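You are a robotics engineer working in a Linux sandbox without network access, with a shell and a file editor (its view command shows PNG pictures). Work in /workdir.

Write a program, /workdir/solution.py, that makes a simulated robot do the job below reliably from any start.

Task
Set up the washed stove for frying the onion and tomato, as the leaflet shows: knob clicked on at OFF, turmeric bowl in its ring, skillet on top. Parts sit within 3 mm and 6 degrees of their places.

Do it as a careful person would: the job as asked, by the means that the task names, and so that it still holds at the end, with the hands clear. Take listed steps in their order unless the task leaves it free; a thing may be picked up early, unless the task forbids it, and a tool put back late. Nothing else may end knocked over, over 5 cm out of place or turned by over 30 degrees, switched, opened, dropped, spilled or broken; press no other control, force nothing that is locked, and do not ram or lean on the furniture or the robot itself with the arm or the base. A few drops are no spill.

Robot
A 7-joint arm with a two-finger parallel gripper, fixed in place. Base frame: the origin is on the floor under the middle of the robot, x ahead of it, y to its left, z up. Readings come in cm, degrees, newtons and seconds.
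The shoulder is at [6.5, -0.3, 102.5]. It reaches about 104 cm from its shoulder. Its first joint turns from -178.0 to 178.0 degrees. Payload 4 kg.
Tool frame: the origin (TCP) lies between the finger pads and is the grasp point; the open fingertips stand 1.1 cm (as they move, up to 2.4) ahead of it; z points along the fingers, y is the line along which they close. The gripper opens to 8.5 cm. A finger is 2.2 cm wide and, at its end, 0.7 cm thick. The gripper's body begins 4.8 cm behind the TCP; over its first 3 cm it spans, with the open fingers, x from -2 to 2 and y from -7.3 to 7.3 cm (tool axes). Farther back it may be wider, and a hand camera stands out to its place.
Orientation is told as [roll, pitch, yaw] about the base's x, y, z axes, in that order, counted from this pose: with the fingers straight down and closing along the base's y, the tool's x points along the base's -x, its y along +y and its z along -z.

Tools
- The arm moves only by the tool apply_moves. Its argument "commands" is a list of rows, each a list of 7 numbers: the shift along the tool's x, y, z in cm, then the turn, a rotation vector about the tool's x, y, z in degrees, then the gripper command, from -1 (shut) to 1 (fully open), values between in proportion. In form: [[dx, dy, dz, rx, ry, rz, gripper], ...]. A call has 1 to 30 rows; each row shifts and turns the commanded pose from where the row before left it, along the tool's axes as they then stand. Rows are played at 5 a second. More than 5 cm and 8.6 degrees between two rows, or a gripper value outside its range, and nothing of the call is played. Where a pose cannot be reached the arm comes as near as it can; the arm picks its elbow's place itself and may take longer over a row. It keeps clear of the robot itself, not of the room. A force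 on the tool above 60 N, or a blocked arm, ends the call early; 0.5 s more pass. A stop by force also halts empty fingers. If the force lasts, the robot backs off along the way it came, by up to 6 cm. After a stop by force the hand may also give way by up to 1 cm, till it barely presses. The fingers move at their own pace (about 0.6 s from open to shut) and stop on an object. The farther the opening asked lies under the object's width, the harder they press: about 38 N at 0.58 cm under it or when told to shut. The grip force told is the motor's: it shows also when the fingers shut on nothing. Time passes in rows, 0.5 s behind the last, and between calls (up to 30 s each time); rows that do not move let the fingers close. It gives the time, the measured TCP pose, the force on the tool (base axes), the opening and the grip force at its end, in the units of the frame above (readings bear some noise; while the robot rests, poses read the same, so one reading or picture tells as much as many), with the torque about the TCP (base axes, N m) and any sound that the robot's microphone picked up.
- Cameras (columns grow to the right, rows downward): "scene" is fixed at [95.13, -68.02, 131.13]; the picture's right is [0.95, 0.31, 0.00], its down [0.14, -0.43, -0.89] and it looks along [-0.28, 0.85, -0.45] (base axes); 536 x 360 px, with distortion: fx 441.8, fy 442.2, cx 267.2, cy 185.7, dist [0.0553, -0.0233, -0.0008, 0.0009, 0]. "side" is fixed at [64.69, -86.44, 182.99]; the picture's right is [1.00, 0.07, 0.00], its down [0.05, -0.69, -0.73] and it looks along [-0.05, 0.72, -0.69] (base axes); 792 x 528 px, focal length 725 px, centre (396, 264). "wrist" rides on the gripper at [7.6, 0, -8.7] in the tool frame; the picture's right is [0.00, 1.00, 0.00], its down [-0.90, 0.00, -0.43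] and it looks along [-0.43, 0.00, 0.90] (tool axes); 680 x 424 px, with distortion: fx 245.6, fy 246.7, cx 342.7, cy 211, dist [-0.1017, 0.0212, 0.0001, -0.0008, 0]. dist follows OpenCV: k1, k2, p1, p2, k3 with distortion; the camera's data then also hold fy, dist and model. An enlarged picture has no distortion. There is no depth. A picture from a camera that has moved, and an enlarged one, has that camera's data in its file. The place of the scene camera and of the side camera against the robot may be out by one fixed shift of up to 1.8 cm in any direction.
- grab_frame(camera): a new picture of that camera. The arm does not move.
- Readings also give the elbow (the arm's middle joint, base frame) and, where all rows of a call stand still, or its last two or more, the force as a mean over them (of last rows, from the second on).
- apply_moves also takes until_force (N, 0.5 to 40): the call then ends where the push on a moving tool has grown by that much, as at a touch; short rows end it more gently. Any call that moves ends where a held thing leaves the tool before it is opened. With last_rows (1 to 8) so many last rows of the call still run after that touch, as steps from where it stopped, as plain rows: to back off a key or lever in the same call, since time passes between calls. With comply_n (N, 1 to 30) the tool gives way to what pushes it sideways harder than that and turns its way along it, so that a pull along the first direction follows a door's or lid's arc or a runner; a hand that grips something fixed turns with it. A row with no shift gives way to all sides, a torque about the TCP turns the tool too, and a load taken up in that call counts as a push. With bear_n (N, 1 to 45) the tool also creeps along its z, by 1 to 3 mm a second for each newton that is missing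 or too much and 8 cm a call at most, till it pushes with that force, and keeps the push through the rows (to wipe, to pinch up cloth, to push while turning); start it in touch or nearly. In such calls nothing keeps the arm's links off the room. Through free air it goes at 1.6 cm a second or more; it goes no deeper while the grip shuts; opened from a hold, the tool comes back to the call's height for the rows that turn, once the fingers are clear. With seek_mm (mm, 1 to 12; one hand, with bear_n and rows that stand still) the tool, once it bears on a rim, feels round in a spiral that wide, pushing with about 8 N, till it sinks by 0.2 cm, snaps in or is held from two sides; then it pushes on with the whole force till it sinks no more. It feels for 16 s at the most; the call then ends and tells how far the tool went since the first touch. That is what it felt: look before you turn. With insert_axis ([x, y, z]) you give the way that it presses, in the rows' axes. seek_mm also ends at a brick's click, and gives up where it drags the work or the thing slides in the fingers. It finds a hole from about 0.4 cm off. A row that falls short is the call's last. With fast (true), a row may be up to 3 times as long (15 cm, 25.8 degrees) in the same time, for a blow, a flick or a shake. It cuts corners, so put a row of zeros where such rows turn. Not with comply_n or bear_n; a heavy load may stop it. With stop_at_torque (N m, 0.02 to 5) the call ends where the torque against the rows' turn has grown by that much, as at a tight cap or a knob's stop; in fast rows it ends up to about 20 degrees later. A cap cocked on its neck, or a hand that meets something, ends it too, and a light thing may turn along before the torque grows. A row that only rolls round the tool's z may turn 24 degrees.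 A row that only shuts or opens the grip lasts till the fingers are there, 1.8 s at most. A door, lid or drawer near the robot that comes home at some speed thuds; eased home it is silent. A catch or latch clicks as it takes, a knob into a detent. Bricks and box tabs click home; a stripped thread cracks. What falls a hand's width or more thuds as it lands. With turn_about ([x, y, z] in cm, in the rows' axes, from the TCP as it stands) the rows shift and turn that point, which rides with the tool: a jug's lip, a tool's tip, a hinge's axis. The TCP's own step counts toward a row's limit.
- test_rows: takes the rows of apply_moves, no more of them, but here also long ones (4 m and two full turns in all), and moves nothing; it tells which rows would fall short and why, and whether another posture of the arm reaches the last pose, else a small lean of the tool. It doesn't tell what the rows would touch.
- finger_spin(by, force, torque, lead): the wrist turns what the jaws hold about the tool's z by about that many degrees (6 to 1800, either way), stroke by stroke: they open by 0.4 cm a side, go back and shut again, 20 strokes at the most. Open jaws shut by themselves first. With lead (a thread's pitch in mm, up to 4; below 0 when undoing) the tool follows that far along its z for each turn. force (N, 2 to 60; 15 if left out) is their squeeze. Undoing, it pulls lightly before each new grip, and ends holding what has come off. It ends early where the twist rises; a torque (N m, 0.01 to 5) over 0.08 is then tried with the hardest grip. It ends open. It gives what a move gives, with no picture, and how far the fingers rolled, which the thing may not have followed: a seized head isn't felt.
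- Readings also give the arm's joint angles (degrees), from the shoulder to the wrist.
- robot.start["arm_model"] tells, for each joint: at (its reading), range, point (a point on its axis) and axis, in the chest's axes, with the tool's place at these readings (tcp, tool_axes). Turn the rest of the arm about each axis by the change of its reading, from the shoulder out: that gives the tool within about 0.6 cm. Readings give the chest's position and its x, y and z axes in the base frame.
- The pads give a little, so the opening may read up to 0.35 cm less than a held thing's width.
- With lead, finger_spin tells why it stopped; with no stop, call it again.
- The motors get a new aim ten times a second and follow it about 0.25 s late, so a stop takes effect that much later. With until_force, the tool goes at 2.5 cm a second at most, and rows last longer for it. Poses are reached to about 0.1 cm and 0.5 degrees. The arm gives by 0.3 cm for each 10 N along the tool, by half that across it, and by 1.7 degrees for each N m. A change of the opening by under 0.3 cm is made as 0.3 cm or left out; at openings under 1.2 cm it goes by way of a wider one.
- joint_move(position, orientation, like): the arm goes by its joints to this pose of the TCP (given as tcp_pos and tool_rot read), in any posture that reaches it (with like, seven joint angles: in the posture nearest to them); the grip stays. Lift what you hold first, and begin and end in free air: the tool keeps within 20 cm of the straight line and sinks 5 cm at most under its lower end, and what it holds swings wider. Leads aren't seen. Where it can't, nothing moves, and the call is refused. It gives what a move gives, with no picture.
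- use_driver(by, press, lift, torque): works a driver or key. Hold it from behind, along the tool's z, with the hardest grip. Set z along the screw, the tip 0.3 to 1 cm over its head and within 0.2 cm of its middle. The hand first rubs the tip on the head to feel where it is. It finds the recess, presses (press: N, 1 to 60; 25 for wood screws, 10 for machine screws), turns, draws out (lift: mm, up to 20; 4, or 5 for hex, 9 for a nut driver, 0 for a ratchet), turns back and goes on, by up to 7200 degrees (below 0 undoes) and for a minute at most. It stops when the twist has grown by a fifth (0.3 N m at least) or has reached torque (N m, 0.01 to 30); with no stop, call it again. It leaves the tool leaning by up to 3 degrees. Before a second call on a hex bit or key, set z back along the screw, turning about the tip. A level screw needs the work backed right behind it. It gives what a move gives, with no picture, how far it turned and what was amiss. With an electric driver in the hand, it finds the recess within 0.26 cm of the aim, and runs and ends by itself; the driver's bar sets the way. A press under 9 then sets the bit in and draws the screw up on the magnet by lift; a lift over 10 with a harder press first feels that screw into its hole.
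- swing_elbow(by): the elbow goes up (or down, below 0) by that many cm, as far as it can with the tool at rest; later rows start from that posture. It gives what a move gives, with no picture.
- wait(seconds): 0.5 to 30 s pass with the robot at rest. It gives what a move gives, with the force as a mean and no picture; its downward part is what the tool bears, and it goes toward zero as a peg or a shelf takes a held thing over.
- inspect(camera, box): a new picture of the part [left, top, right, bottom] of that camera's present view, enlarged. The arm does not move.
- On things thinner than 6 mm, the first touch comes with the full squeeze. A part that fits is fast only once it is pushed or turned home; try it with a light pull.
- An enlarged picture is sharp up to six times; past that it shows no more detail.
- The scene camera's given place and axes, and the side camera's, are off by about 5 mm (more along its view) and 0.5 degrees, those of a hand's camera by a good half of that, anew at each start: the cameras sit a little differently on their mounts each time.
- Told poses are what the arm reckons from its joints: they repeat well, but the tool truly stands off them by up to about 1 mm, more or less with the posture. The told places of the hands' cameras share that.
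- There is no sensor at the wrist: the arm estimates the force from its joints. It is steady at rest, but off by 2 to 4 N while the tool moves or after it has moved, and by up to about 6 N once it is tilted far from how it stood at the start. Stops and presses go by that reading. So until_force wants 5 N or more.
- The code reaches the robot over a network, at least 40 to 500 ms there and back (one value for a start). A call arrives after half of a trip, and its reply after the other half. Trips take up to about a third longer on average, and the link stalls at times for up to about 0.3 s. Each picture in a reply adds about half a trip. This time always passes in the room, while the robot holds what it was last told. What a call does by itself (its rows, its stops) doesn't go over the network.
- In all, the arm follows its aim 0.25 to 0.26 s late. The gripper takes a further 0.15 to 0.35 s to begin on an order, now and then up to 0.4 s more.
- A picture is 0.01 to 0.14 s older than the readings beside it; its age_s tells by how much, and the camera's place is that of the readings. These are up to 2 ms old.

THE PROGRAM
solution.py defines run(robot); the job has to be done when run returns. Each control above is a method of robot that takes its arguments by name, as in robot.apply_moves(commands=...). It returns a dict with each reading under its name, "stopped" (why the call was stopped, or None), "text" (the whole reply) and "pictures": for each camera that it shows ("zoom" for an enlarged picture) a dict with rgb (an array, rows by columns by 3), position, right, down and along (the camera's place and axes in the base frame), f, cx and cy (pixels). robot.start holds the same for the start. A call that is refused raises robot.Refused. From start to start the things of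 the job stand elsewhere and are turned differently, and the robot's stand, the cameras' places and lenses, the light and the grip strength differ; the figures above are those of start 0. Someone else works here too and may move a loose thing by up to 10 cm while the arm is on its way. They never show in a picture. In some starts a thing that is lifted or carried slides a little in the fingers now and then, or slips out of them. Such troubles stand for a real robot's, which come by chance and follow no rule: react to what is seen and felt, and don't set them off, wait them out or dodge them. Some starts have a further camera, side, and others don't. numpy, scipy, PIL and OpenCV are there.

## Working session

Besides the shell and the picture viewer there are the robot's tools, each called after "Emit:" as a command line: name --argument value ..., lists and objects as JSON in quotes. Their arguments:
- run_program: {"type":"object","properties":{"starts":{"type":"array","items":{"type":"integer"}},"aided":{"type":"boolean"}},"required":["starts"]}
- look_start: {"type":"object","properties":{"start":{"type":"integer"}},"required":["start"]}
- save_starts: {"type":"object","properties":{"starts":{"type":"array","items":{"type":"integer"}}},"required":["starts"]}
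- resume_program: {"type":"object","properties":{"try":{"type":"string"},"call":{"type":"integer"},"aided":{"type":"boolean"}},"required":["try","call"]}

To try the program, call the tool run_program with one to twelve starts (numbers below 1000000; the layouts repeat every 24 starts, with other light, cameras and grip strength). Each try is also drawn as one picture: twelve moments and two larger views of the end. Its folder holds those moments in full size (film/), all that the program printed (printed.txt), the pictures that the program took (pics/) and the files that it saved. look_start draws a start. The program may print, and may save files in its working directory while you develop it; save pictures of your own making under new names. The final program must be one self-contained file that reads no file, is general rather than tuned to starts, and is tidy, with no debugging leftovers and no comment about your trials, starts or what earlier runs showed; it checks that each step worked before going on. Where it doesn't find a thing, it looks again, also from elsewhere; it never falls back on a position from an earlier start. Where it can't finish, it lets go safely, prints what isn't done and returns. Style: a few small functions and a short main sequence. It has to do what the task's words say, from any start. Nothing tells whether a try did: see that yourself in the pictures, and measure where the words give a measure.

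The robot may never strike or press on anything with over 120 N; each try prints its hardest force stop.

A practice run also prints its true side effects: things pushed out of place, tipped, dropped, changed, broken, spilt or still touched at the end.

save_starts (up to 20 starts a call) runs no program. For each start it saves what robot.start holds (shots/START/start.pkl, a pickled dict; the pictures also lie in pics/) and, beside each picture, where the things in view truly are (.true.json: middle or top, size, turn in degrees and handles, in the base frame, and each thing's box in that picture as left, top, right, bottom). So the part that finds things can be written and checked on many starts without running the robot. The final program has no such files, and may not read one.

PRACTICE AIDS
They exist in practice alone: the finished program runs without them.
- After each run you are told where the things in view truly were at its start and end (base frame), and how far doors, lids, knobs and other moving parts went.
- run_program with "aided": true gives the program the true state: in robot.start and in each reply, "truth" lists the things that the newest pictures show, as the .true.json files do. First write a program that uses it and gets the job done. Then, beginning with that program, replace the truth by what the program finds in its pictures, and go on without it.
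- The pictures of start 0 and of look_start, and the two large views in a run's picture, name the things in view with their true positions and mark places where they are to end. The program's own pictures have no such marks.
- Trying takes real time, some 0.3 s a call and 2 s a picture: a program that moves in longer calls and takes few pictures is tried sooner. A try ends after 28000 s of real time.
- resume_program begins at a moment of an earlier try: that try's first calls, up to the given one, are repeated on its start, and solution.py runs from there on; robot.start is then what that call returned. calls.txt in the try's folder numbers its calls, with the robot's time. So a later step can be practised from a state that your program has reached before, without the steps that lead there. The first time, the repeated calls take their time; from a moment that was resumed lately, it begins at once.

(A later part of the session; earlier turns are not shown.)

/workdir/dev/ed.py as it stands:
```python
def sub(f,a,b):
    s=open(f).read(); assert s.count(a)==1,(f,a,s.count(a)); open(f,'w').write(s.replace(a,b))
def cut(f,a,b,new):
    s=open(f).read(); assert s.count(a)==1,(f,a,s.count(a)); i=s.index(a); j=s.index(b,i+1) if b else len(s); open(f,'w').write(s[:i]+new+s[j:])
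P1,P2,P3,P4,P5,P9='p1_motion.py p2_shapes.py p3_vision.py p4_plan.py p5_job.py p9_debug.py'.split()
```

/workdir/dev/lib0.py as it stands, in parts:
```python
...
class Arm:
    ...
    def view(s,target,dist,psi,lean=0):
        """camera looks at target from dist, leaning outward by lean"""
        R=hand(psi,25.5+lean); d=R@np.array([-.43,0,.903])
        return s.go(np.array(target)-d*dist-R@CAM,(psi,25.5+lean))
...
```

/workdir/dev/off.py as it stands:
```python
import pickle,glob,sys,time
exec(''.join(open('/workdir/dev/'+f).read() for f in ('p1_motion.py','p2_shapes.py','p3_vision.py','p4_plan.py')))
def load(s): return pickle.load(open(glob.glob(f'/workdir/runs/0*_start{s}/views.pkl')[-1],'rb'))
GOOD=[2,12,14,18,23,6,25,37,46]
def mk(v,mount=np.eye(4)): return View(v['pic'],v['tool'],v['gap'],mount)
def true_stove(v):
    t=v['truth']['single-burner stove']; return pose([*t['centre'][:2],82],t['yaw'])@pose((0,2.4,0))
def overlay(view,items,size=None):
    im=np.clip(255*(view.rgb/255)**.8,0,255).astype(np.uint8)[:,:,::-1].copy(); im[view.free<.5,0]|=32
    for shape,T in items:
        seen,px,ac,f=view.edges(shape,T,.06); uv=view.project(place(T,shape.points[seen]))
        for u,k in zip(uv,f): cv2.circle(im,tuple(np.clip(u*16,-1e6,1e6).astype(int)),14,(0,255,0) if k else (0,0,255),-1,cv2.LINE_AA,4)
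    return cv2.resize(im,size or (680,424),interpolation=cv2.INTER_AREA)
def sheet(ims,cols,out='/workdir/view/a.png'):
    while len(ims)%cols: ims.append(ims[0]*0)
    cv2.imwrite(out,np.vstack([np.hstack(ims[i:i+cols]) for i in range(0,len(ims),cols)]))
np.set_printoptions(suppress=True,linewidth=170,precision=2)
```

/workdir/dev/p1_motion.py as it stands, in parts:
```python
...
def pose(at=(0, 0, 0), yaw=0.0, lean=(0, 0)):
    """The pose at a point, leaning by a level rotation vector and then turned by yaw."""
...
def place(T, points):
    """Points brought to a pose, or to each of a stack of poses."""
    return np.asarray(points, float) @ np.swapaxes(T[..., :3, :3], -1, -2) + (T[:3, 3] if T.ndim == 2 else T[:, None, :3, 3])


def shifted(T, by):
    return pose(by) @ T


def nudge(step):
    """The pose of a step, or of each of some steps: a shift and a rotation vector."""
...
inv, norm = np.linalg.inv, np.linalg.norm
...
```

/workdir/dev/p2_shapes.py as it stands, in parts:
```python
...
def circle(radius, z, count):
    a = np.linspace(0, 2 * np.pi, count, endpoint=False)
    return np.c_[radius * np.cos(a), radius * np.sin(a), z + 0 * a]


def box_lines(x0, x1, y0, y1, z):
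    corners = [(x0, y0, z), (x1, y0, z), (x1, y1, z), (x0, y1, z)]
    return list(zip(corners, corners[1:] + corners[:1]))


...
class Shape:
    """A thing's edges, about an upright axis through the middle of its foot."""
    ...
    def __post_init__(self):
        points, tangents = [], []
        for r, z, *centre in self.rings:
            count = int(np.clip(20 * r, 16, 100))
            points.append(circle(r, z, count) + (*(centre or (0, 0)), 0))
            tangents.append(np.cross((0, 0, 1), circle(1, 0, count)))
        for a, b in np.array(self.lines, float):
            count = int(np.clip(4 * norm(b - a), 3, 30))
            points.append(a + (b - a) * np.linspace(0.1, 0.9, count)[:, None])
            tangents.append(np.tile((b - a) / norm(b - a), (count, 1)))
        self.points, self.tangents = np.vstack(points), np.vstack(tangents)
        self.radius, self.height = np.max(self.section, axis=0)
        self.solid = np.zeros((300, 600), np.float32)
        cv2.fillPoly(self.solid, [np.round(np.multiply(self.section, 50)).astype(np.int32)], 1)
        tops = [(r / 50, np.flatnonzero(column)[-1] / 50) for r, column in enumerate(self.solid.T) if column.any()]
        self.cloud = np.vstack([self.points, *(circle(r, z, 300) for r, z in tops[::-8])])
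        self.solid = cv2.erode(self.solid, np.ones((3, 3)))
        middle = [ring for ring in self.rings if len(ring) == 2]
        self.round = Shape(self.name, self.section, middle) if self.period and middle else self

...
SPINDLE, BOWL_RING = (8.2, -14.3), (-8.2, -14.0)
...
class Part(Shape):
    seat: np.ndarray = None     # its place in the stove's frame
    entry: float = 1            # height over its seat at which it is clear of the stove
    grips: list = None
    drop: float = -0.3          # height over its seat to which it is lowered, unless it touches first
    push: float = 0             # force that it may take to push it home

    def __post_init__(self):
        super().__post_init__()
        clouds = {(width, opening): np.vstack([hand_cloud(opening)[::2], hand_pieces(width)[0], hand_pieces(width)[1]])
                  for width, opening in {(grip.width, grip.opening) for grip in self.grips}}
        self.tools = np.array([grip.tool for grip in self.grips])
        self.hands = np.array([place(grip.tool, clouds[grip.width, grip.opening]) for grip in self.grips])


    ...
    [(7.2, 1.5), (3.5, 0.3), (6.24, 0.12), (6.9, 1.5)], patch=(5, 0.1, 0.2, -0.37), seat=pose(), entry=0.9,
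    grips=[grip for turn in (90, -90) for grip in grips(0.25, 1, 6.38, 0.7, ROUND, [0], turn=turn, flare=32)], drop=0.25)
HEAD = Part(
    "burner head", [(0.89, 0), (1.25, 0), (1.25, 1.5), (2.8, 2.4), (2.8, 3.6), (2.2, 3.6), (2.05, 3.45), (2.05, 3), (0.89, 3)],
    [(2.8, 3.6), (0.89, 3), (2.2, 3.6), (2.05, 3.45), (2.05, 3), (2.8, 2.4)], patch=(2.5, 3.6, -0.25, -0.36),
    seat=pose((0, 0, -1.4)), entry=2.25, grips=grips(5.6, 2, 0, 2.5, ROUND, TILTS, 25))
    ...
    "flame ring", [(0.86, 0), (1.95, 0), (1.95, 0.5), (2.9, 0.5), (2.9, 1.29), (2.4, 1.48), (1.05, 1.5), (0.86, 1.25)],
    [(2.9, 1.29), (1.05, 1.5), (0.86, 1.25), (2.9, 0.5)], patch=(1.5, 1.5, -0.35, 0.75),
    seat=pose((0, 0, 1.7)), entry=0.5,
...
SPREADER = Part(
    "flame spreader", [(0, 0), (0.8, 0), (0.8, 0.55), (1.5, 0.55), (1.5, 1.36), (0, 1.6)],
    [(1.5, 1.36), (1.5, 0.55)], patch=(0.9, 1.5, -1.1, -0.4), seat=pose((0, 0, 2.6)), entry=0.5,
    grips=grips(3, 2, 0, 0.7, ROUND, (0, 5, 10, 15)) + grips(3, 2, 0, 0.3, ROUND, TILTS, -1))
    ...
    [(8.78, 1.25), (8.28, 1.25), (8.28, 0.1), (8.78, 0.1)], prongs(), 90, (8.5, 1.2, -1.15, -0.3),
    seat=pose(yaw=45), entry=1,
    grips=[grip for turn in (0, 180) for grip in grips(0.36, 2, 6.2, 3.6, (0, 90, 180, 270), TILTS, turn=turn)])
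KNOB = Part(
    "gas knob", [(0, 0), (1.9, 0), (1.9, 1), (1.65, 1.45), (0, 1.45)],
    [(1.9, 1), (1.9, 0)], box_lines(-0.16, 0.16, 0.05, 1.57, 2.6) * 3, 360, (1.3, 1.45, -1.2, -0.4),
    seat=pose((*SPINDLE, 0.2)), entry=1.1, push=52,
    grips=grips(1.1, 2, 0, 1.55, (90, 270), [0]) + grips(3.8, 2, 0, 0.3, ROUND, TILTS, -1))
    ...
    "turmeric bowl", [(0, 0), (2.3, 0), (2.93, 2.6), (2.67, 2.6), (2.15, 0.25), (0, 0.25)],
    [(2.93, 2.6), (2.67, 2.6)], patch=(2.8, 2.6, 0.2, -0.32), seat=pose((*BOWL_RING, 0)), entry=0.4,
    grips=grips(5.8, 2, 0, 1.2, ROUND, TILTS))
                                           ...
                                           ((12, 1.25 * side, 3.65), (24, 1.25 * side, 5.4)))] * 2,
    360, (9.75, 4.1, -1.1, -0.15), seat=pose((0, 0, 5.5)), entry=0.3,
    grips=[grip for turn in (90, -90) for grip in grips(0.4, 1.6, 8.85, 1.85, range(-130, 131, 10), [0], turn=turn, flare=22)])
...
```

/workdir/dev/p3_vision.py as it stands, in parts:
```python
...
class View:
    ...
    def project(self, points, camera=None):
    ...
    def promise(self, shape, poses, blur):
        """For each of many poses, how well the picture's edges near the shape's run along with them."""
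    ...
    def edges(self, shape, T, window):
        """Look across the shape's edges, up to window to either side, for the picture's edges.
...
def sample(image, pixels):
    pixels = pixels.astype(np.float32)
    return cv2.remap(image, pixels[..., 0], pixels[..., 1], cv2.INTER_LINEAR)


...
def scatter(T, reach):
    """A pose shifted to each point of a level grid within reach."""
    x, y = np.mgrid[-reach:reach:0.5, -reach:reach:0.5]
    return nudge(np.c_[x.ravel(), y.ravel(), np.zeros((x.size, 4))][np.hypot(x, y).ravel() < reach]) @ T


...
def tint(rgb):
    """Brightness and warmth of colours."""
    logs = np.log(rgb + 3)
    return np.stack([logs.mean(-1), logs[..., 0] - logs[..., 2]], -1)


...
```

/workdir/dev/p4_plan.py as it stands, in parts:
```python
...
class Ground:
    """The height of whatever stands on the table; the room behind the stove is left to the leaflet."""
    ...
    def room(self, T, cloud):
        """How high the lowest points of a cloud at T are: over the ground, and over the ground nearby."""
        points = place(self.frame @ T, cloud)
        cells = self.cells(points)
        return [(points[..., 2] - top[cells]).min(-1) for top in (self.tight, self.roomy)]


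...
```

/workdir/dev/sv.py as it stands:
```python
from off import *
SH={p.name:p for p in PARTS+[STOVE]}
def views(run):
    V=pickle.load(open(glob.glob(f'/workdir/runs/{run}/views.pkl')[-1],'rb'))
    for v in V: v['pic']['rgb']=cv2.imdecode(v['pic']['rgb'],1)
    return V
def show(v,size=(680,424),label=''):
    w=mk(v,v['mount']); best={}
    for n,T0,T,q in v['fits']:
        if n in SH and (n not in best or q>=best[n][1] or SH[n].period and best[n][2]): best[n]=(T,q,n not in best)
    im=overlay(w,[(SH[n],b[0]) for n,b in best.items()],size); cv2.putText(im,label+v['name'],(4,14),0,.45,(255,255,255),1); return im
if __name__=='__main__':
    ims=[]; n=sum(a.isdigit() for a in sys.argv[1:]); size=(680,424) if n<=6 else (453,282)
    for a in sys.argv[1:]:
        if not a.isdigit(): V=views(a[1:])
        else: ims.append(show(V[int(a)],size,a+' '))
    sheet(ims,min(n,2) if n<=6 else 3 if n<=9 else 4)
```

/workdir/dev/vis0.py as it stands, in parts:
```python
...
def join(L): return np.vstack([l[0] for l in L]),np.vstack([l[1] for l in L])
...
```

Emit:
run_program --starts '[0,4,7,10,12,14]' --aided true

```text
start 0: the program ran to its end; ended at 414 s after 183 calls; force stops 0; side effects: none; picture: runs/021_start0/film.png
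truly, at the start (base frame, cm): single-burner stove middle [58.4, 30.1, 78.6], turned -45.0 degrees; drip ring middle [78.0, -7.7, 74.7], turned 110.0 degrees; burner head middle [34.3, 33.0, 75.8], turned 22.0 degrees; flame ring middle [27.6, 41.9, 74.7], turned -4.0 degrees; flame spreader middle [16.0, 48.5, 74.8], turned 78.0 degrees; pronged stand middle [41.4, 53.6, 76.7], turned -40.0 degrees; turmeric bowl middle [65.7, 7.2, 75.3], turned 99.0 degrees; onion skillet middle [91.3, 12.5, 76.8], turned -38.0 degrees; gas knob middle [33.0, 68.0, 75.3], turned 82.0 degrees
truly, at the end (base frame, cm):

start 4: the program ran to its end; ended at 450 s after 178 calls; force stops 0; side effects: none; picture: runs/021_start4/film.png
truly, at the start (base frame, cm): single-burner stove middle [64.8, 28.7, 78.6], turned -46.0 degrees; drip ring middle [79.6, -11.4, 74.7], turned 98.0 degrees; burner head middle [39.1, 30.7, 75.8], turned -93.0 degrees; flame ring middle [28.2, 37.6, 74.7], turned 3.0 degrees; flame spreader middle [38.1, 41.3, 74.8], turned 105.0 degrees; pronged stand middle [47.0, 51.0, 76.7], turned -40.0 degrees; turmeric bowl middle [64.5, 1.4, 75.3], turned 111.0 degrees; onion skillet middle [95.0, 9.6, 76.8], turned -43.0 degrees; gas knob middle [32.9, 64.1, 75.3], turned -117.0 degrees; tamarind drum middle [-32.1, 33.5, 127.0], turned 55.0 degrees
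truly, at the end (base frame, cm): single-burner stove middle [64.8, 28.7, 78.6], turned -46.0 degrees; drip ring middle [79.6, -11.4, 74.7], turned 98.0 degrees; burner head middle [63.3, 33.9, 84.0], turned 19.0 degrees; flame ring middle [29.2, 36.7, 74.7], turned 5.0 degrees; flame spreader middle [36.3, 38.0, 74.8], turned 152.0 degrees; pronged stand middle [49.3, 41.7, 80.9], turned -16.0 degrees; turmeric bowl middle [64.5, 1.4, 75.3], turned 111.0 degrees; onion skillet middle [95.0, 9.6, 76.8], turned -43.0 degrees; gas knob middle [46.8, 44.2, 75.3], turned -1.0 degrees; leaflet middle [89.5, 50.1, 87.3], turned -45.0 degrees

start 7: the program ran to its end; ended at 356 s after 170 calls; force stops 0; side effects: sv head on the floor; picture: runs/021_start7/film.png
truly, at the start (base frame, cm): single-burner stove middle [63.5, 27.5, 78.6], turned -43.0 degrees; drip ring middle [77.6, -7.7, 74.7], turned -41.0 degrees; burner head middle [37.0, 28.7, 75.8], turned -156.0 degrees; flame ring middle [34.8, 40.5, 74.7], turned 42.0 degrees; flame spreader middle [19.4, 51.5, 74.8], turned -177.0 degrees; pronged stand middle [49.5, 51.1, 76.7], turned 128.0 degrees; turmeric bowl middle [63.6, 1.1, 75.3], turned -57.0 degrees; onion skillet middle [95.7, 7.0, 76.8], turned -40.0 degrees; gas knob middle [34.6, 64.6, 75.3], turned -97.0 degrees
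truly, at the end (base frame, cm):

start 10: the program ran to its end; ended at 368 s after 182 calls; force stops 0; side effects: none; picture: runs/021_start10/film.png
truly, at the start (base frame, cm): single-burner stove middle [65.5, 30.1, 78.6], turned -45.0 degrees; drip ring middle [86.2, -7.3, 74.7], turned -152.0 degrees; burner head middle [39.2, 34.3, 75.8], turned 158.0 degrees; flame ring middle [26.0, 43.4, 74.7], turned 38.0 degrees; flame spreader middle [34.4, 65.2, 74.8], turned 131.0 degrees; pronged stand middle [48.0, 46.6, 76.7], turned 132.0 degrees; turmeric bowl middle [77.3, 11.2, 75.3], turned -28.0 degrees; onion skillet middle [97.4, 12.9, 76.8], turned -44.0 degrees; gas knob middle [43.3, 62.0, 75.3], turned 56.0 degrees
truly, at the end (base frame, cm): single-burner stove middle [65.5, 30.1, 78.6], turned -45.0 degrees; drip ring middle [86.2, -7.3, 74.7], turned -152.0 degrees; burner head middle [35.9, 70.8, 75.8], turned -128.0 degrees; flame ring middle [46.6, 45.0, 74.8], turned -78.0 degrees; flame spreader middle [60.4, 24.8, 82.8], turned 98.0 degrees; pronged stand middle [53.4, 43.6, 82.2], turned -146.0 degrees; turmeric bowl middle [77.3, 11.2, 75.3], turned -28.0 degrees; onion skillet middle [97.4, 12.9, 76.8], turned -44.0 degrees; gas knob middle [59.7, 34.7, 83.3], turned -6.0 degrees; leaflet middle [82.2, 58.8, 87.3], turned -54.0 degrees

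start 12: the program ran to its end; ended at 423 s after 193 calls; force stops 0; side effects: none; picture: runs/021_start12/film.png
truly, at the start (base frame, cm): single-burner stove middle [59.0, 31.6, 78.6], turned -44.0 degrees; drip ring middle [80.0, -5.0, 74.7], turned -135.0 degrees; burner head middle [38.1, 37.3, 75.8], turned -146.0 degrees; flame ring middle [23.3, 42.3, 74.7], turned -159.0 degrees; flame spreader middle [23.0, 61.3, 74.8], turned -27.0 degrees; pronged stand middle [42.8, 54.3, 76.7], turned -35.0 degrees; turmeric bowl middle [71.2, 6.9, 75.3], turned -171.0 degrees; onion skillet middle [95.8, 17.3, 76.8], turned 38.0 degrees; gas knob middle [14.2, 53.6, 75.3], turned 38.0 degrees
truly, at the end (base frame, cm): single-burner stove middle [59.0, 31.6, 78.6], turned -44.0 degrees; drip ring middle [80.0, -5.0, 74.7], turned -135.0 degrees; burner head middle [40.5, 52.8, 75.8], turned 139.0 degrees; flame ring middle [32.4, 54.7, 74.7], turned -88.0 degrees; flame spreader middle [60.3, 25.9, 83.1], turned 4.0 degrees; pronged stand middle [44.5, 40.4, 82.2], turned -126.0 degrees; turmeric bowl middle [71.2, 6.9, 75.3], turned -171.0 degrees; onion skillet middle [95.8, 17.3, 76.8], turned 38.0 degrees; gas knob middle [63.9, 22.2, 83.3], turned 119.0 degrees; leaflet middle [75.9, 54.7, 87.3], turned -43.0 degrees

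start 14: the program ran to its end; ended at 376 s after 171 calls; force stops 0; side effects: sv head on the floor; picture: runs/021_start14/film.png
truly, at the start (base frame, cm): single-burner stove middle [52.2, 25.8, 78.6], turned -36.0 degrees; drip ring middle [72.0, -11.3, 74.7], turned 79.0 degrees; burner head middle [7.2, 53.7, 75.8], turned -35.0 degrees; flame ring middle [24.0, 43.4, 74.7], turned 40.0 degrees; flame spreader middle [23.7, 66.5, 74.8], turned -178.0 degrees; pronged stand middle [38.1, 57.2, 76.7], turned -130.0 degrees; turmeric bowl middle [57.5, -0.1, 75.3], turned -134.0 degrees; onion skillet middle [88.0, 9.9, 76.8], turned -42.0 degrees; gas knob middle [16.0, 47.4, 75.3], turned -175.0 degrees
truly, at the end (base frame, cm): single-burner stove middle [53.5, 25.0, 78.6], turned -39.0 degrees; drip ring middle [72.0, -11.3, 74.7], turned 79.0 degrees; burner head middle [348.3, -200.8, 2.0], turned 67.0 degrees; flame ring middle [23.8, 43.3, 74.7], turned 38.0 degrees; flame spreader middle [32.6, 45.8, 74.8], turned -151.0 degrees; pronged stand middle [38.4, 37.1, 81.1], turned -109.0 degrees; turmeric bowl middle [57.5, -0.1, 75.3], turned -134.0 degrees; onion skillet middle [88.0, 9.9, 76.8], turned -42.0 degrees; gas knob middle [28.5, 50.2, 75.9], turned -141.0 degrees; leaflet middle [79.8, 51.2, 87.3], turned -44.0 degrees
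```

```bash
cd /workdir/dev && for s in 0 4 7 10 12 14; do echo == $s $(grep -E "^drop|^ at|Trace" ../runs/021_start$s/log.txt | sed 's/height \(.\{3\}\).*/h\1/; s/drop//; s/burner\|flame\|gas\|pronged//' | tr '\n' ' '); done; cat > t20.py <<'E'
from sv import *
ims={}
for s in (0,4,7,10,12,14):
    V=views(f'021_start{s}')
    for i,v in enumerate(V):
        if v['name'].startswith('near:') and V[i-1]['name']!=v['name']:
            n=v['name'][5:]; t=v['truth'][n]['tilt']
            if t>8:
              for k in (0,1):
                im=cv2.resize(V[i+k]['pic']['rgb'][:,128:552,::-1],(224,224),interpolation=cv2.INTER_AREA); im=np.clip(255*(im/255)**.7,0,255).astype(np.uint8)
                cv2.putText(im,f'{s}:{i+k} {t}',(4,14),0,.5,(0,255,255),1); ims.setdefault(n,[]).append(im)
sheet([im for n in ims for im in ims[n]],6)
E
python3 t20.py
```

```text
== 0 head 100 1331 h10. at [-7.79 -8.46 2.5 ] 164 ring 135 2999 h12. at [-0.05 -0.06 0.8 ] 0 spreader 100 1303 h9.2 at [-37.94 19.9 0.8 ] 0 knob 75 4 h7.5 at [-1.35 17.93 1.3 ] 0 stand 0 1 h2.0 at [-8.67 6.38 2.7 ] 0
== 4 head 100 1377 h2.0 at [0.26 1.37 10. ] 54 ring 135 2999 h18. at [1.11 -0.96 0.7 ] 0 spreader 135 2999 h18. at [-1.85 -3.44 0.8 ] 180 knob 120 34 h8.3 at [4.35 -1.44 1.9 ] 22 stand 0 4 h1.9 at [-0.44 -0.51 6.9 ] 31
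== 7 head 135 2999 h20. at [-5.87 -39.85 -72.2 ] 180 ring 100 1305 h2.0 at [ 3.37 -18.96 3. ] 100 spreader 135 763 h9.4 at [-16.3 5.35 0.8 ] 0 knob 100 32 h4.5 at [-30.93 42.23 1.3 ] 0 stand 0 0 h1.8 at [-1.46 6.57 2.7 ] 0
== 10 head 100 1388 h8.8 at [0.34 18.18 1.8 ] 180 ring 100 1388 h9.2 at [-0.61 -1. 0.8 ] 180 spreader 120 1314 h8.5 at [-2.53 0.39 8.8 ] 0 knob 75 5 h1.8 at [-1.99 -1.63 9.9 ] 88 stand 0 3 h1.9 at [-0.89 1.87 8.2 ] 31
== 12 head 120 166 h1.9 at [1.26 -1.68 1.8 ] 0 ring 100 1310 h7.0 at [-3.07 0.46 0.7 ] 0 spreader 75 14 h3.4 at [1.03 0.38 9.1 ] 38 knob 120 181 h6.4 at [0.01 -2.98 9.3 ] 0 stand 0 0 h1.9 at [-0.98 2.03 8.2 ] 46
== 14 head 135 754 h8.3 at [320.2 -254.46 -72. ] 54 ring 135 2999 h8.9 at [-0.17 -0.14 0.7 ] 0 spreader 120 20 h9.2 at [3.81 -3.83 0.8 ] 0 knob 120 2505 h6.2 at [2.75 6.63 1.9 ] 90 stand 0 0 h1.8 at [-0.52 0.42 7.1 ] 33
```

View /workdir/view/a.png

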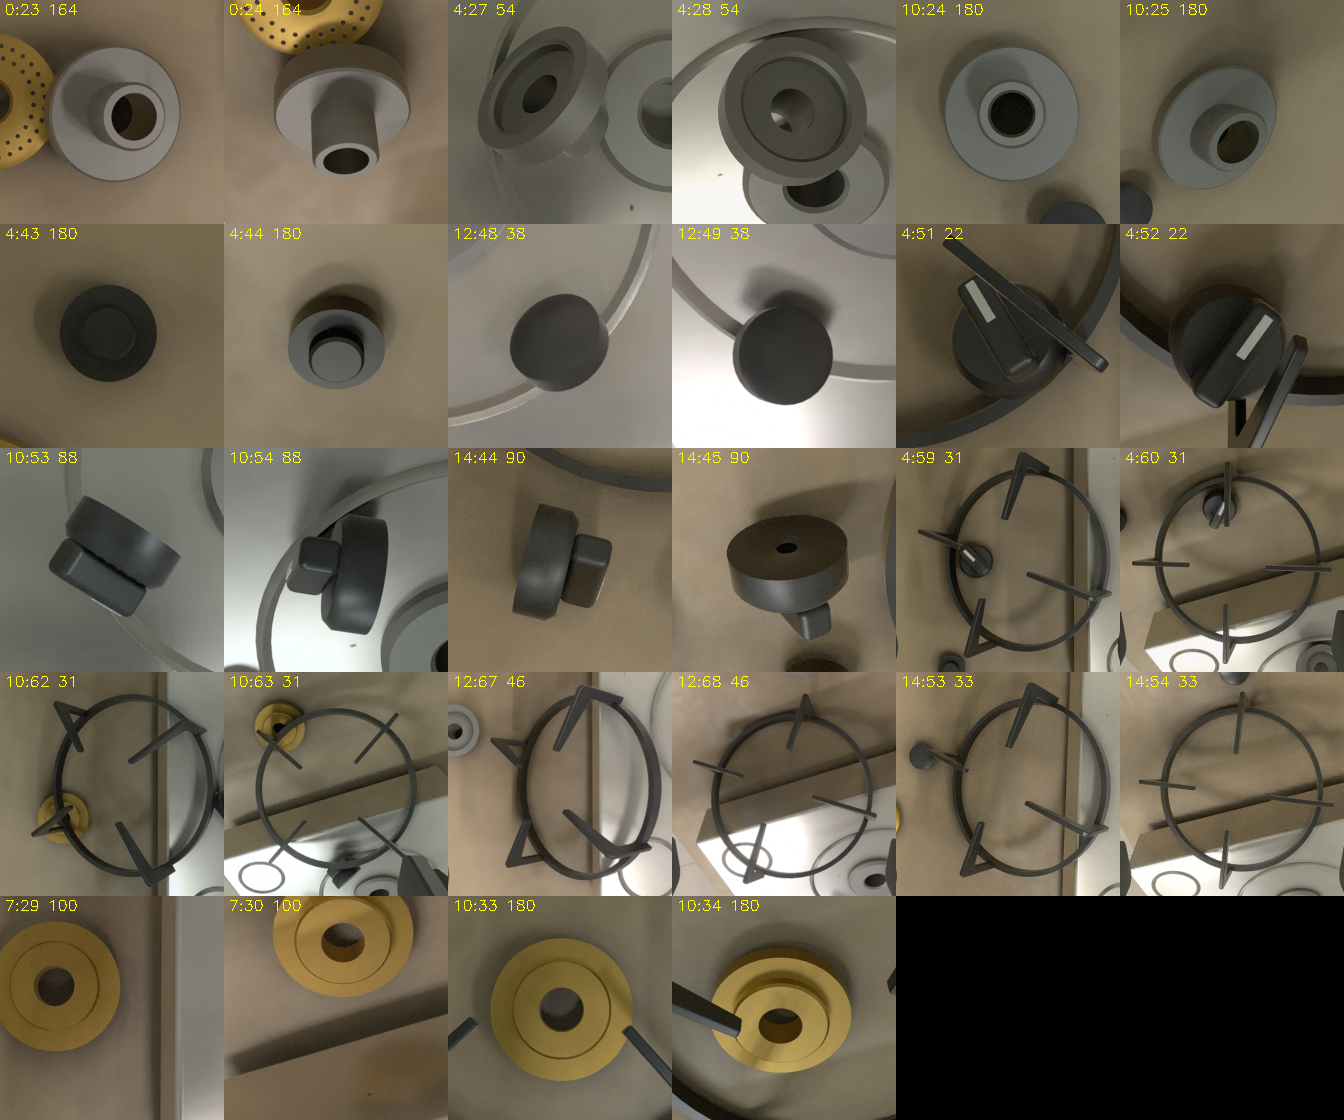

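```bash
cd /workdir/dev && cat > e21.py <<'E'
from ed import *
# shapes: undersides, body points, how far a part may topple
sub(P2,'''        self.cloud = np.vstack([self.points, *(circle(r, z, 300) for r, z in tops[::-8])])
        self.solid = cv2.erode(self.solid, np.ones((3, 3)))
''','''        self.cloud = np.vstack([self.points, *(circle(r, z, 300) for r, z in tops[::-8])])
        self.hull = np.vstack([circle(r, z, 12 + int(2 * r)) for r, z in self.section])
        self.solid = cv2.erode(self.solid, np.ones((3, 3)))
''')
sub(P2,'''    push: float = 0             # force that it may take to push it home

    def __post_init__(self):
        super().__post_init__()
''','''    push: float = 0             # force that it may take to push it home
    topple: float = 180         # how far it may lean after a fall

    def __post_init__(self):
        super().__post_init__()
        inside = np.argwhere(self.solid) / 50
        z, r = inside[np.linspace(0, len(inside) - 1, 40).astype(int)].T
        self.body = np.c_[r * np.cos(2.4 * np.arange(40)), r * np.sin(2.4 * np.arange(40)), z]
''')
sub(P2,'''flare=32)], drop=0.25)''','''flare=32)], drop=0.25, topple=50)''')
sub(P2,'''[(0.89, 0), (1.25, 0), (1.25, 1.5), (2.8, 2.4), (2.8, 3.6)''','''[(0.89, 0), (1.25, 0), (1.25, 2.4), (2.8, 2.4), (2.8, 3.6)''')
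sub(P2,'''(2.05, 3), (2.8, 2.4)], patch''','''(2.05, 3), (2.8, 2.4), (0.89, 0), (1.2, 0.05)], patch''')
sub(P2,'''(0.86, 1.25), (2.9, 0.5)], patch''','''(0.86, 1.25), (2.9, 0.5), (1.95, 0), (0.86, 0)], patch''')
sub(P2,'''[(1.5, 1.36), (1.5, 0.55)], patch''','''[(1.5, 1.36), (1.5, 0.55), (0.8, 0)], patch''')
sub(P2,'''    seat=pose(yaw=45), entry=1,''','''    seat=pose(yaw=45), entry=1, topple=60,''')
sub(P2,'''(1.65, 1.45), (0, 1.45)],
    [(1.9, 1), (1.9, 0)],''','''(1.65, 1.45), (0.55, 1.45), (0.55, 2.6), (0, 2.6)],
    [(1.9, 1), (1.9, 0), (0.33, 0)],''')
sub(P2,'''seat=pose((*BOWL_RING, 0)), entry=0.4,''','''seat=pose((*BOWL_RING, 0)), entry=0.4, topple=15,''')
sub(P2,'''seat=pose((0, 0, 5.5)), entry=0.3,''','''seat=pose((0, 0, 5.5)), entry=0.3, topple=25,''')
E
python3 e21.py; cat > rum.py <<'E'
from sv import *
def alike(view, part, table_tint):
    t = np.minimum(tint(cv2.GaussianBlur(view.rgb, (0, 0), 1.5)) - table_tint, (0.25, 0.9))
    return (view.free * np.exp(-0.5 * (((t - part.patch[2:]) / (0.45, 0.22)) ** 2).sum(2))).astype(np.float32)
def attitudes(part):
    step = min(15, 40 / part.radius)
    return [pose(yaw=yaw, lean=(0, lean)) @ pose((0, 0, -part.height / 2)) for lean in np.linspace(0, part.topple, 1 + round(part.topple / step))
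            for yaw in np.linspace(0, 360, 1 + int(360 * np.sin(np.radians(lean)) / step), endpoint=False)]
def table_tint_of(V):
    v=[v for v in V if v['name'].startswith('find_stove')][1]; S=V[-1]['stove']; w=mk(v,V[-1]['mount'])
    beside = w.project(place(S, [[(x, y, -8) for x in (-22, -19, 19, 22) for y in range(-14, 10)]]))
    return tint(np.median(sample(w.rgb, beside)[sample(w.free, beside) > 0.5], axis=0))
def cases():
    for s in (0,4,7,10,12,14):
        V=views(f'021_start{s}'); tt=table_tint_of(V)
        for i,v in enumerate(V):
            if v['name'].startswith('wide:') and V[i-1]['name']!=v['name']:
                n=v['name'][5:]; near=[u for u in V[i+2:i+5] if u['name']=='near:'+n]
                yield s,i,SH[n],V[i:i+2],near,tt
def tilt(T): return np.degrees(np.arccos(np.clip(T[2,2],-1,1)))
E
cat > t21.py <<'E'
from rum import *
from multiprocessing import Pool
def search2(views, shape, T, spread, pivot):
    steps, random = np.zeros((1, 6)), np.random.default_rng(0)
    for stage, blur in enumerate((0.2, 0.12, 0.08, 0.05, 0.03)):
        tries = steps[random.integers(len(steps), size=1500)] + random.uniform(-1, 1, (1500, 6)) * 0.45 ** stage
        steps = np.vstack([steps, tries])
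        poses = pivot @ nudge(steps * spread) @ inv(pivot) @ T
        best = np.argsort(0.01 * (steps ** 2).sum(1) - np.mean([v.promise(shape, poses, blur) for v in views],0))[:20]
        steps = steps[best]
    return poses[best[0]]
def job(c):
    s,i,part,wide,near,tt=c; t0=time.process_time()
    if not near: return
    tr=near[0]['truth'][part.name]; W=[mk(v,v['mount']) for v in near]; g=Ground(near[0]['stove'],{}); A=[alike(w,part,tt) for w in W]
    col=lambda poses: np.mean([sample(a,w.project(place(poses,part.body))).mean(-1) for a,w in zip(A,W)],0)
    res=[]
    for T in attitudes(part):
        poses=scatter(shifted(T,np.add(tr['centre'],(.3,-.2,0))),1.6+part.radius/5); poses[:,2,3]-=g.room(poses,part.hull)[0]
        sc=np.mean([w.promise(part.round,poses,.25) for w in W],0)+.5*col(poses); k=np.argmax(sc); res.append((sc[k],poses[k]))
    res.sort(key=lambda r:-r[0]); out=[]
    for sc,T in res:
        if all(T[:3,2]@U[1][:3,2]<np.cos(np.radians(80/part.radius**1)) for U in out):
            out.append((sc,T))
        if len(out)==5: break
    fin=[]
    for sc,T in out:
        U=search2(W,part.round,T,np.array([.8,.8,.8,12,12,0]),T@pose((0,0,part.height/2)))
        if part.period: U=search2(W,part,U,np.array([.1,.1,.1,2,2,part.period/2]),U)
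        f=[w.edges(part,U,.08)[3] for w in W]; f=np.concatenate(f)
        fin.append((f.sum()-.5*len(f),f.mean(),col(U[None])[0],sc,U))
    fin.sort(key=lambda r:-r[0]); U=fin[0][-1]
    txt=f"{s}:{i} {part.name[-5:]} true {tr['tilt']} d={norm(place(U,(0,0,part.height/2))-tr['centre']):.1f} "+' | '.join(f"{tilt(U):.0f} e{e:.0f} q{q:.2f} c{c:.2f} s{sc:.2f}" for e,q,c,sc,U in fin[:3])+f' {time.process_time()-t0:.0f}s'
    return txt,tr['tilt'],[overlay(w,[(part,U)],(680,424))[:,128:552] for w in W[:2]]
if __name__=='__main__':
    R=[r for r in Pool(8).map(job,list(cases())) if r]
    for r in R: print(r[0])
    sheet([cv2.resize(im,(224,224),interpolation=cv2.INTER_AREA) for r in R if r[1]>8 for im in r[2]],6)
E
nproc; time python3 t21.py
```

```text
2
0:21  head true 164 d=0.1 164 e144 q0.89 c0.59 s0.51 | 151 e-8 q0.47 c0.59 s0.44 | 141 e-36 q0.40 c0.63 s0.43 10s
0:31  ring true 0 d=0.6 0 e163 q0.94 c0.65 s0.64 | 8 e90 q0.74 c0.65 s0.51 | 8 e90 q0.74 c0.63 s0.49 10s
0:41 eader true 0 d=2.1 15 e-63 q0.00 c0.01 s0.01 | 44 e-68 q0.00 c0.01 s0.01 | 77 e-76 q0.00 c0.01 s0.00 10s
0:52  knob true 0 d=1.8 107 e-116 q0.00 c0.00 s0.00 | 59 e-129 q0.00 c0.00 s0.00 | 91 e-136 q0.00 c0.00 s0.00 11s
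0:61 stand true 0 d=5.5 69 e-378 q0.12 c0.07 s0.16 | 57 e-414 q0.16 c0.08 s0.17 | 57 e-414 q0.13 c0.09 s0.16 16s
4:25  head true 54 d=0.1 53 e194 q0.83 c0.76 s0.54 | 48 e45 q0.57 c0.79 s0.45 | 48 e0 q0.50 c0.74 s0.45 10s
4:33  ring true 0 d=0.1 2 e154 q0.91 c0.57 s0.59 | 179 e84 q0.70 c0.55 s0.52 | 9 e84 q0.72 c0.53 s0.46 10s
4:41 eader true 180 d=0.2 177 e72 q0.93 c0.56 s0.50 | 1 e48 q0.90 c0.60 s0.47 | 53 e14 q0.60 c0.58 s0.37 10s
4:49  knob true 22 d=1.6 165 e16 q0.57 c0.64 s0.39 | 11 e-6 q0.48 c0.51 s0.45 | 88 e-16 q0.45 c0.52 s0.39 11s
4:57 stand true 31 d=2.0 30 e351 q0.75 c0.48 s0.63 | 30 e335 q0.74 c0.48 s0.50 | 30 e319 q0.73 c0.48 s0.53 15s
7:27  ring true 100 d=3.8 179 e100 q0.76 c0.53 s0.28 | 5 e2 q0.51 c0.51 s0.28 | 164 e-52 q0.37 c0.56 s0.26 11s
7:36 eader true 0 d=1.5 58 e-67 q0.03 c0.00 s0.00 | 87 e-68 q0.02 c0.00 s0.00 | 77 e-68 q0.01 c0.00 s0.00 10s
7:44  knob true 0 d=1.9 105 e-127 q0.00 c0.00 s0.00 | 60 e-128 q0.00 c0.00 s0.00 | 121 e-129 q0.01 c0.00 s0.00 11s
7:52 stand true 0 d=5.8 54 e-271 q0.25 c0.25 s0.28 | 57 e-414 q0.14 c0.15 s0.22 | 21 e-442 q0.17 c0.14 s0.21 15s
10:22  head true 180 d=0.3 179 e155 q0.94 c0.71 s0.56 | 40 e-144 q0.27 c0.69 s0.46 | 36 e-144 q0.27 c0.74 s0.45 9s
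10:31  ring true 180 d=0.3 178 e181 q0.92 c0.67 s0.54 | 1 e60 q0.66 c0.67 s0.53 | 169 e51 q0.62 c0.68 s0.47 10s
10:41 eader true 0 d=0.3 1 e47 q0.89 c0.83 s0.60 | 178 e41 q0.74 c0.81 s0.55 | 146 e-2 q0.49 c0.84 s0.52 10s
10:51  knob true 88 d=0.7 80 e-9 q0.47 c0.62 s0.40 | 53 e-23 q0.42 c0.59 s0.42 | 171 e-40 q0.33 c0.61 s0.39 11s
10:60 stand true 31 d=2.1 30 e346 q0.75 c0.61 s0.55 | 30 e328 q0.73 c0.62 s0.67 | 31 e320 q0.73 c0.60 s0.57 15s
12:27  head true 0 d=0.1 2 e200 q0.82 c0.74 s0.60 | 8 e108 q0.67 c0.76 s0.56 | 12 e58 q0.59 c0.71 s0.54 10s
12:37  ring true 0 d=0.2 1 e134 q0.86 c0.66 s0.66 | 8 e94 q0.75 c0.70 s0.54 | 10 e71 q0.69 c0.66 s0.53 10s
12:46 eader true 38 d=0.1 40 e51 q0.86 c0.92 s0.59 | 140 e22 q0.62 c0.91 s0.56 | 5 e6 q0.54 c0.85 s0.54 9s
12:54  knob true 0 d=0.8 5 e38 q0.62 c0.69 s0.56 | 83 e-38 q0.36 c0.54 s0.45 | 108 e-44 q0.34 c0.69 s0.51 11s
12:65 stand true 46 d=2.1 46 e375 q0.77 c0.53 s0.63 | 46 e354 q0.75 c0.54 s0.50 | 46 e352 q0.75 c0.54 s0.56 15s
14:26  ring true 0 d=0.2 1 e140 q0.88 c0.59 s0.61 | 8 e119 q0.82 c0.59 s0.50 | 10 e106 q0.78 c0.59 s0.51 9s
14:34 eader true 0 d=0.1 8 e38 q0.78 c0.77 s0.55 | 158 e22 q0.62 c0.80 s0.53 | 28 e21 q0.65 c0.80 s0.52 10s
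14:42  knob true 90 d=1.2 164 e4 q0.52 c0.42 s0.30 | 21 e-30 q0.41 c0.49 s0.35 | 5 e-32 q0.40 c0.42 s0.31 11s
14:51 stand true 33 d=2.1 33 e376 q0.77 c0.60 s0.63 | 33 e376 q0.77 c0.60 s0.53 | 33 e376 q0.77 c0.59 s0.48 15s
real	2m43.936s
user	5m14.107s
sys	0m1.583s
```

View /workdir/view/a.png

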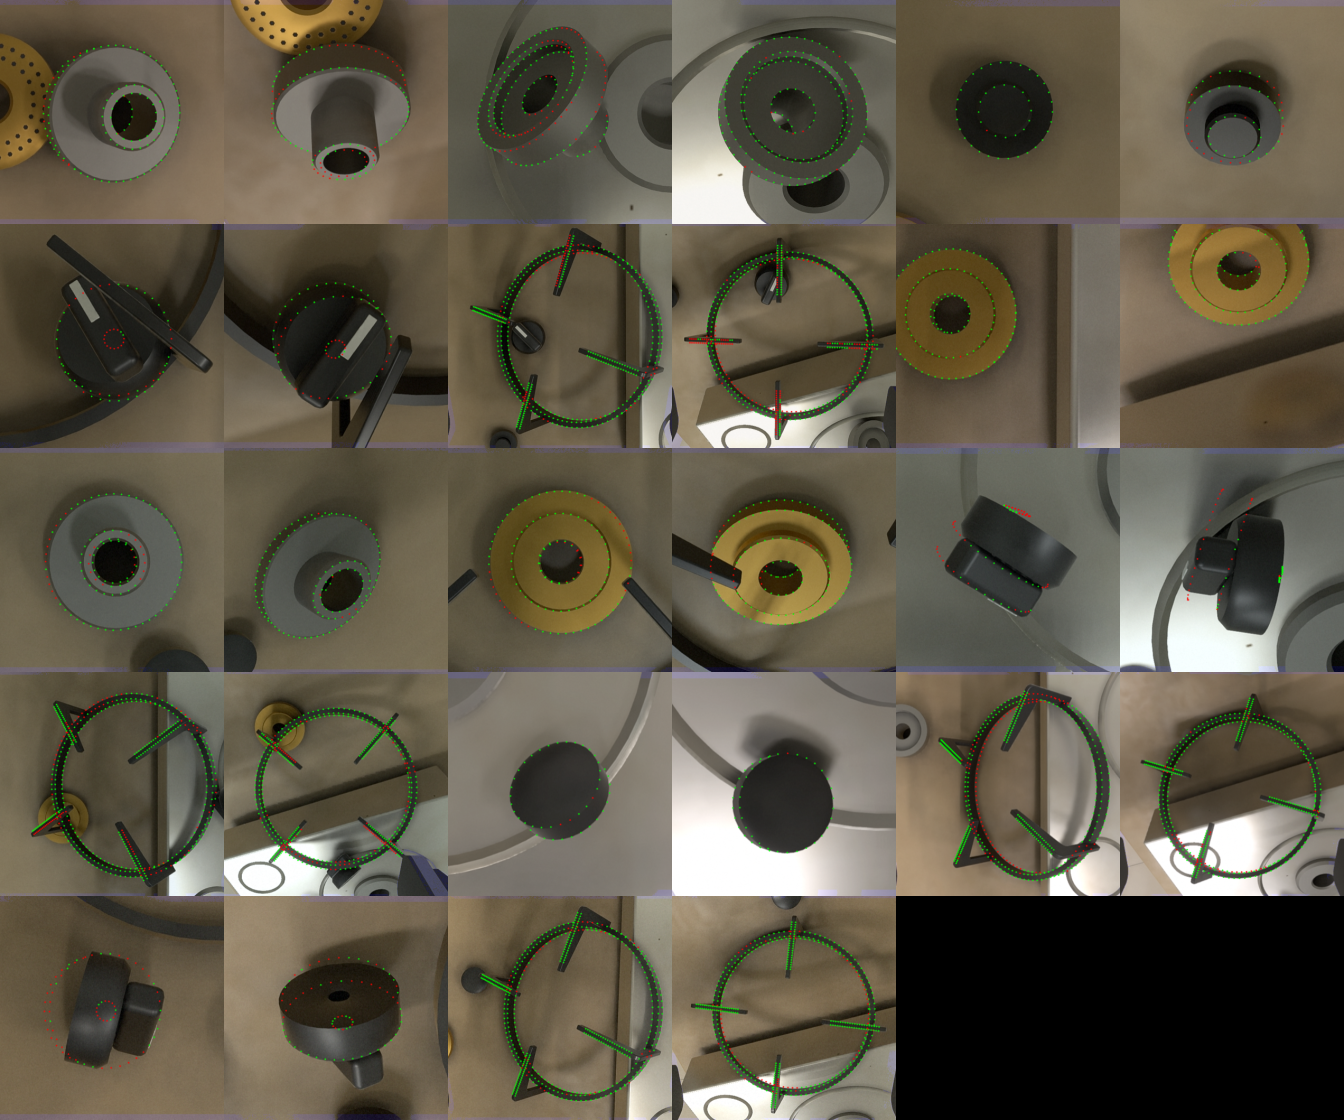

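```bash
cd /workdir/dev && for s in 0 7; do grep -E "JOINTS|SHORT|^drop|pick|touch|stop" ../runs/021_start$s/log.txt | cut -c1-110 | head -24; echo; done
```

```text
 #39 pick True v20 q=0.94/1 gap 5.61 err [-0.05 -0.07 0.13] yaw 0.0 truetilt 0 vs plan [-0.07 0.02 0.04 0.18 0
drop burner head 100 1331 height 10.769376389185304
 #71 pick True v30 q=0.86/1 gap 5.78 err [-0. 0.13 0.11] yaw 0.0 truetilt 0 vs plan [-0.04 -0.04 0.04 0.19 -0.
drop flame ring 135 2999 height 12.373151170975369
 #100 pick True v40 q=1.00/1 gap 3.00 err [0.07 0.07 0.09] yaw 0.0 truetilt 0 vs plan [-0.08 -0.05 0.05 -0.05 
drop flame spreader 100 1303 height 9.280518520668844
 #125 pick False v48 q=0.00/2 gap 5.84 err [0.05 0.04 0.07] yaw -0.1 truetilt 0 vs plan False
 #134 pick True v51 q=0.96/1 gap 3.80 err [9.43 0.91 0.13] yaw -3.9 truetilt 0 vs plan [-0.03 0. -0. 0. -0.16 
drop gas knob 75 4 height 7.514938206576216
 #165 pick True v60 q=0.87/1 gap 0.40 err [0.01 0.22 0.13] yaw -0.1 truetilt 0 vs plan [0. -0.02 0. 0.13 -0.1 
drop pronged stand 0 1 height 2.0065630294801697

 #41 pick True v21 q=0.97/1 gap 5.57 err [0.03 -0.06 0.1 ] yaw 0.0 truetilt 0 vs plan [-0.09 0.02 0.05 -0.27 0
drop burner head 135 2999 height 20.477386059529678
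 #59 pick True v26 q=0.94/1 gap 5.68 err [-0.02 0.01 0.11] yaw 0.0 truetilt 0 vs plan [-0.01 -0.04 0.05 -0.12 
drop flame ring 100 1305 height 2.0612609453554276
 #90 pick True v35 q=0.89/1 gap 2.96 err [0.12 0.17 0.01] yaw 0.0 truetilt 0 vs plan [0.06 -0.01 0.04 -0.12 0.
drop flame spreader 135 763 height 9.460155656088839
 #121 pick True v43 q=0.91/1 gap 3.76 err [0.11 0.06 0.01] yaw 0.3 truetilt 0 vs plan [0.01 0.02 0.05 0.05 0.2
drop gas knob 100 32 height 4.518243982435457
 #152 pick True v51 q=0.91/1 gap 0.40 err [-0.02 0.11 0.14] yaw 0.5 truetilt 0 vs plan [0.05 0.08 0.05 0.07 0.
drop pronged stand 0 0 height 1.8844227335770773
```

```bash
cd /workdir/dev && cat > t22.py <<'E'
from rum import *
from t21 import search2
from multiprocessing import Pool
import copy
def with_walls(shape):
    s=copy.copy(shape); P=[s.points]; Tn=[s.tangents]; N=[0*s.points]
    for (r,z0),(r1,z1) in zip(s.section,s.section[1:]):
        if r==r1 and z1>z0 and r>.6:
            for z in np.arange(z0+.1,z1,.2): P.append(circle(r,z,24)); Tn.append(np.tile((0,0,1.),(24,1))); N.append(circle(1,0,24))
    s.points,s.tangents,s.normals=map(np.vstack,(P,Tn,N))
    def in_sight(eye):
        rays=eye-s.points; rays/=norm(rays,axis=1,keepdims=True); h=norm(rays[:,:2],axis=1)
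        return Shape.in_sight(s,eye)&(~s.normals.any(1)|((abs((rays*s.normals).sum(1))<.13*h)&(h>.7)))
    s.in_sight=in_sight; return s
ridge=box_lines(-.5,.5,-1.65,1.65,2.55)+[((x,y,1.5),(x,y,2.5)) for x in (-.5,.5) for y in (-1.65,1.65)]
K=Shape('k',KNOB.section,[(1.9,1.1),(1.9,0),(.33,0),(1.65,1.45)],box_lines(-0.16, 0.16, 0.05, 1.57, 2.6)*2+ridge,360)
def job(c):
    s,i,part,wide,near,tt=c; t0=time.process_time()
    if not near or part not in (KNOB,SPREADER) or s in (0,7): return
    full=K if part is KNOB else part; rnd=full.round
    if sys.argv[1]=='w': full,rnd=with_walls(full),with_walls(rnd)
    tr=near[0]['truth'][part.name]; W=[mk(v,v['mount']) for v in near]; g=Ground(near[0]['stove'],{}); A=[alike(w,part,tt) for w in W]
    col=lambda poses: np.mean([sample(a,w.project(place(poses,part.body))).mean(-1) for a,w in zip(A,W)],0)
    res=[]
    for T in attitudes(part):
        poses=scatter(shifted(T,np.add(tr['centre'],(.3,-.2,0))),1.6+part.radius/5); poses[:,2,3]-=g.room(poses,part.hull)[0]
        sc=np.mean([w.promise(rnd,poses,.2) for w in W],0)+float(sys.argv[2])*col(poses); k=np.argmax(sc); res.append((sc[k],poses[k]))
    res.sort(key=lambda r:-r[0]); out=[]
    for sc,T in res:
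        if all(T[:3,2]@U[1][:3,2]<np.cos(np.radians(80/part.radius**1)) for U in out):
            out.append((sc,T))
        if len(out)==7: break
    fin=[]
    for sc,T in out:
        U=search2(W,rnd,T,np.array([.6,.6,.6,12,12,0]),T@pose((0,0,part.height/2)))
        if part.period:
            U=max((U@pose(yaw=a) for a in range(0,360,8)),key=lambda U:sum(w.edges(full,U,.1)[3].sum() for w in W))
            U=search2(W,full,U,np.array([.2,.2,.2,4,4,8]),U)
        f=[w.edges(full,U,.08)[3] for w in W]; f=np.concatenate(f)
        fin.append((f.sum()-.5*len(f),f.mean(),col(U[None])[0],sc,U))
    fin.sort(key=lambda r:-r[0]); U=fin[0][-1]
    txt=f"{s}:{i} {part.name[-5:]} true {tr['tilt']} d={norm(place(U,(0,0,part.height/2))-tr['centre']):.1f} "+' | '.join(f"{tilt(U):.0f} e{e:.0f} q{q:.2f} c{c:.2f} s{sc:.2f}" for e,q,c,sc,U in fin[:4])+f' {time.process_time()-t0:.0f}s'
    return txt,part is KNOB,[overlay(w,[(full,U)],(680,424))[:,128:552] for w in W]
if __name__=='__main__':
    R=[r for r in Pool(2).map(job,list(cases())) if r]
    for r in R: print(r[0])
    sheet([cv2.resize(im,(224,224),interpolation=cv2.INTER_AREA) for r in R if r[1] for im in r[2]],6)
E
python3 t22.py n 1; python3 t22.py w 1
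```

```text
Traceback (most recent call last):
  File "/workdir/dev/t22.py", line 47, in <module>
    sheet([cv2.resize(im,(224,224),interpolation=cv2.INTER_AREA) for r in R if r[1] for im in r[2]],6)
    ~~~~~^^^^^^^^^^^^^^^^^^^^^^^^^^^^^^^^^^^^^^^^^^^^^^^^^^^^^^^^^^^^^^^^^^^^^^^^^^^^^^^^^^^^^^^^^^^^^
  File "/workdir/dev/off.py", line 16, in sheet
    cv2.imwrite(out,np.vstack([np.hstack(ims[i:i+cols]) for i in range(0,len(ims),cols)]))
                    ~~~~~~~~~^^^^^^^^^^^^^^^^^^^^^^^^^^^^^^^^^^^^^^^^^^^^^^^^^^^^^^^^^^^^
ValueError: need at least one array to concatenate
Traceback (most recent call last):
  File "/workdir/dev/t22.py", line 47, in <module>
    sheet([cv2.resize(im,(224,224),interpolation=cv2.INTER_AREA) for r in R if r[1] for im in r[2]],6)
    ~~~~~^^^^^^^^^^^^^^^^^^^^^^^^^^^^^^^^^^^^^^^^^^^^^^^^^^^^^^^^^^^^^^^^^^^^^^^^^^^^^^^^^^^^^^^^^^^^^
  File "/workdir/dev/off.py", line 16, in sheet
    cv2.imwrite(out,np.vstack([np.hstack(ims[i:i+cols]) for i in range(0,len(ims),cols)]))
                    ~~~~~~~~~^^^^^^^^^^^^^^^^^^^^^^^^^^^^^^^^^^^^^^^^^^^^^^^^^^^^^^^^^^^^
ValueError: need at least one array to concatenate
```

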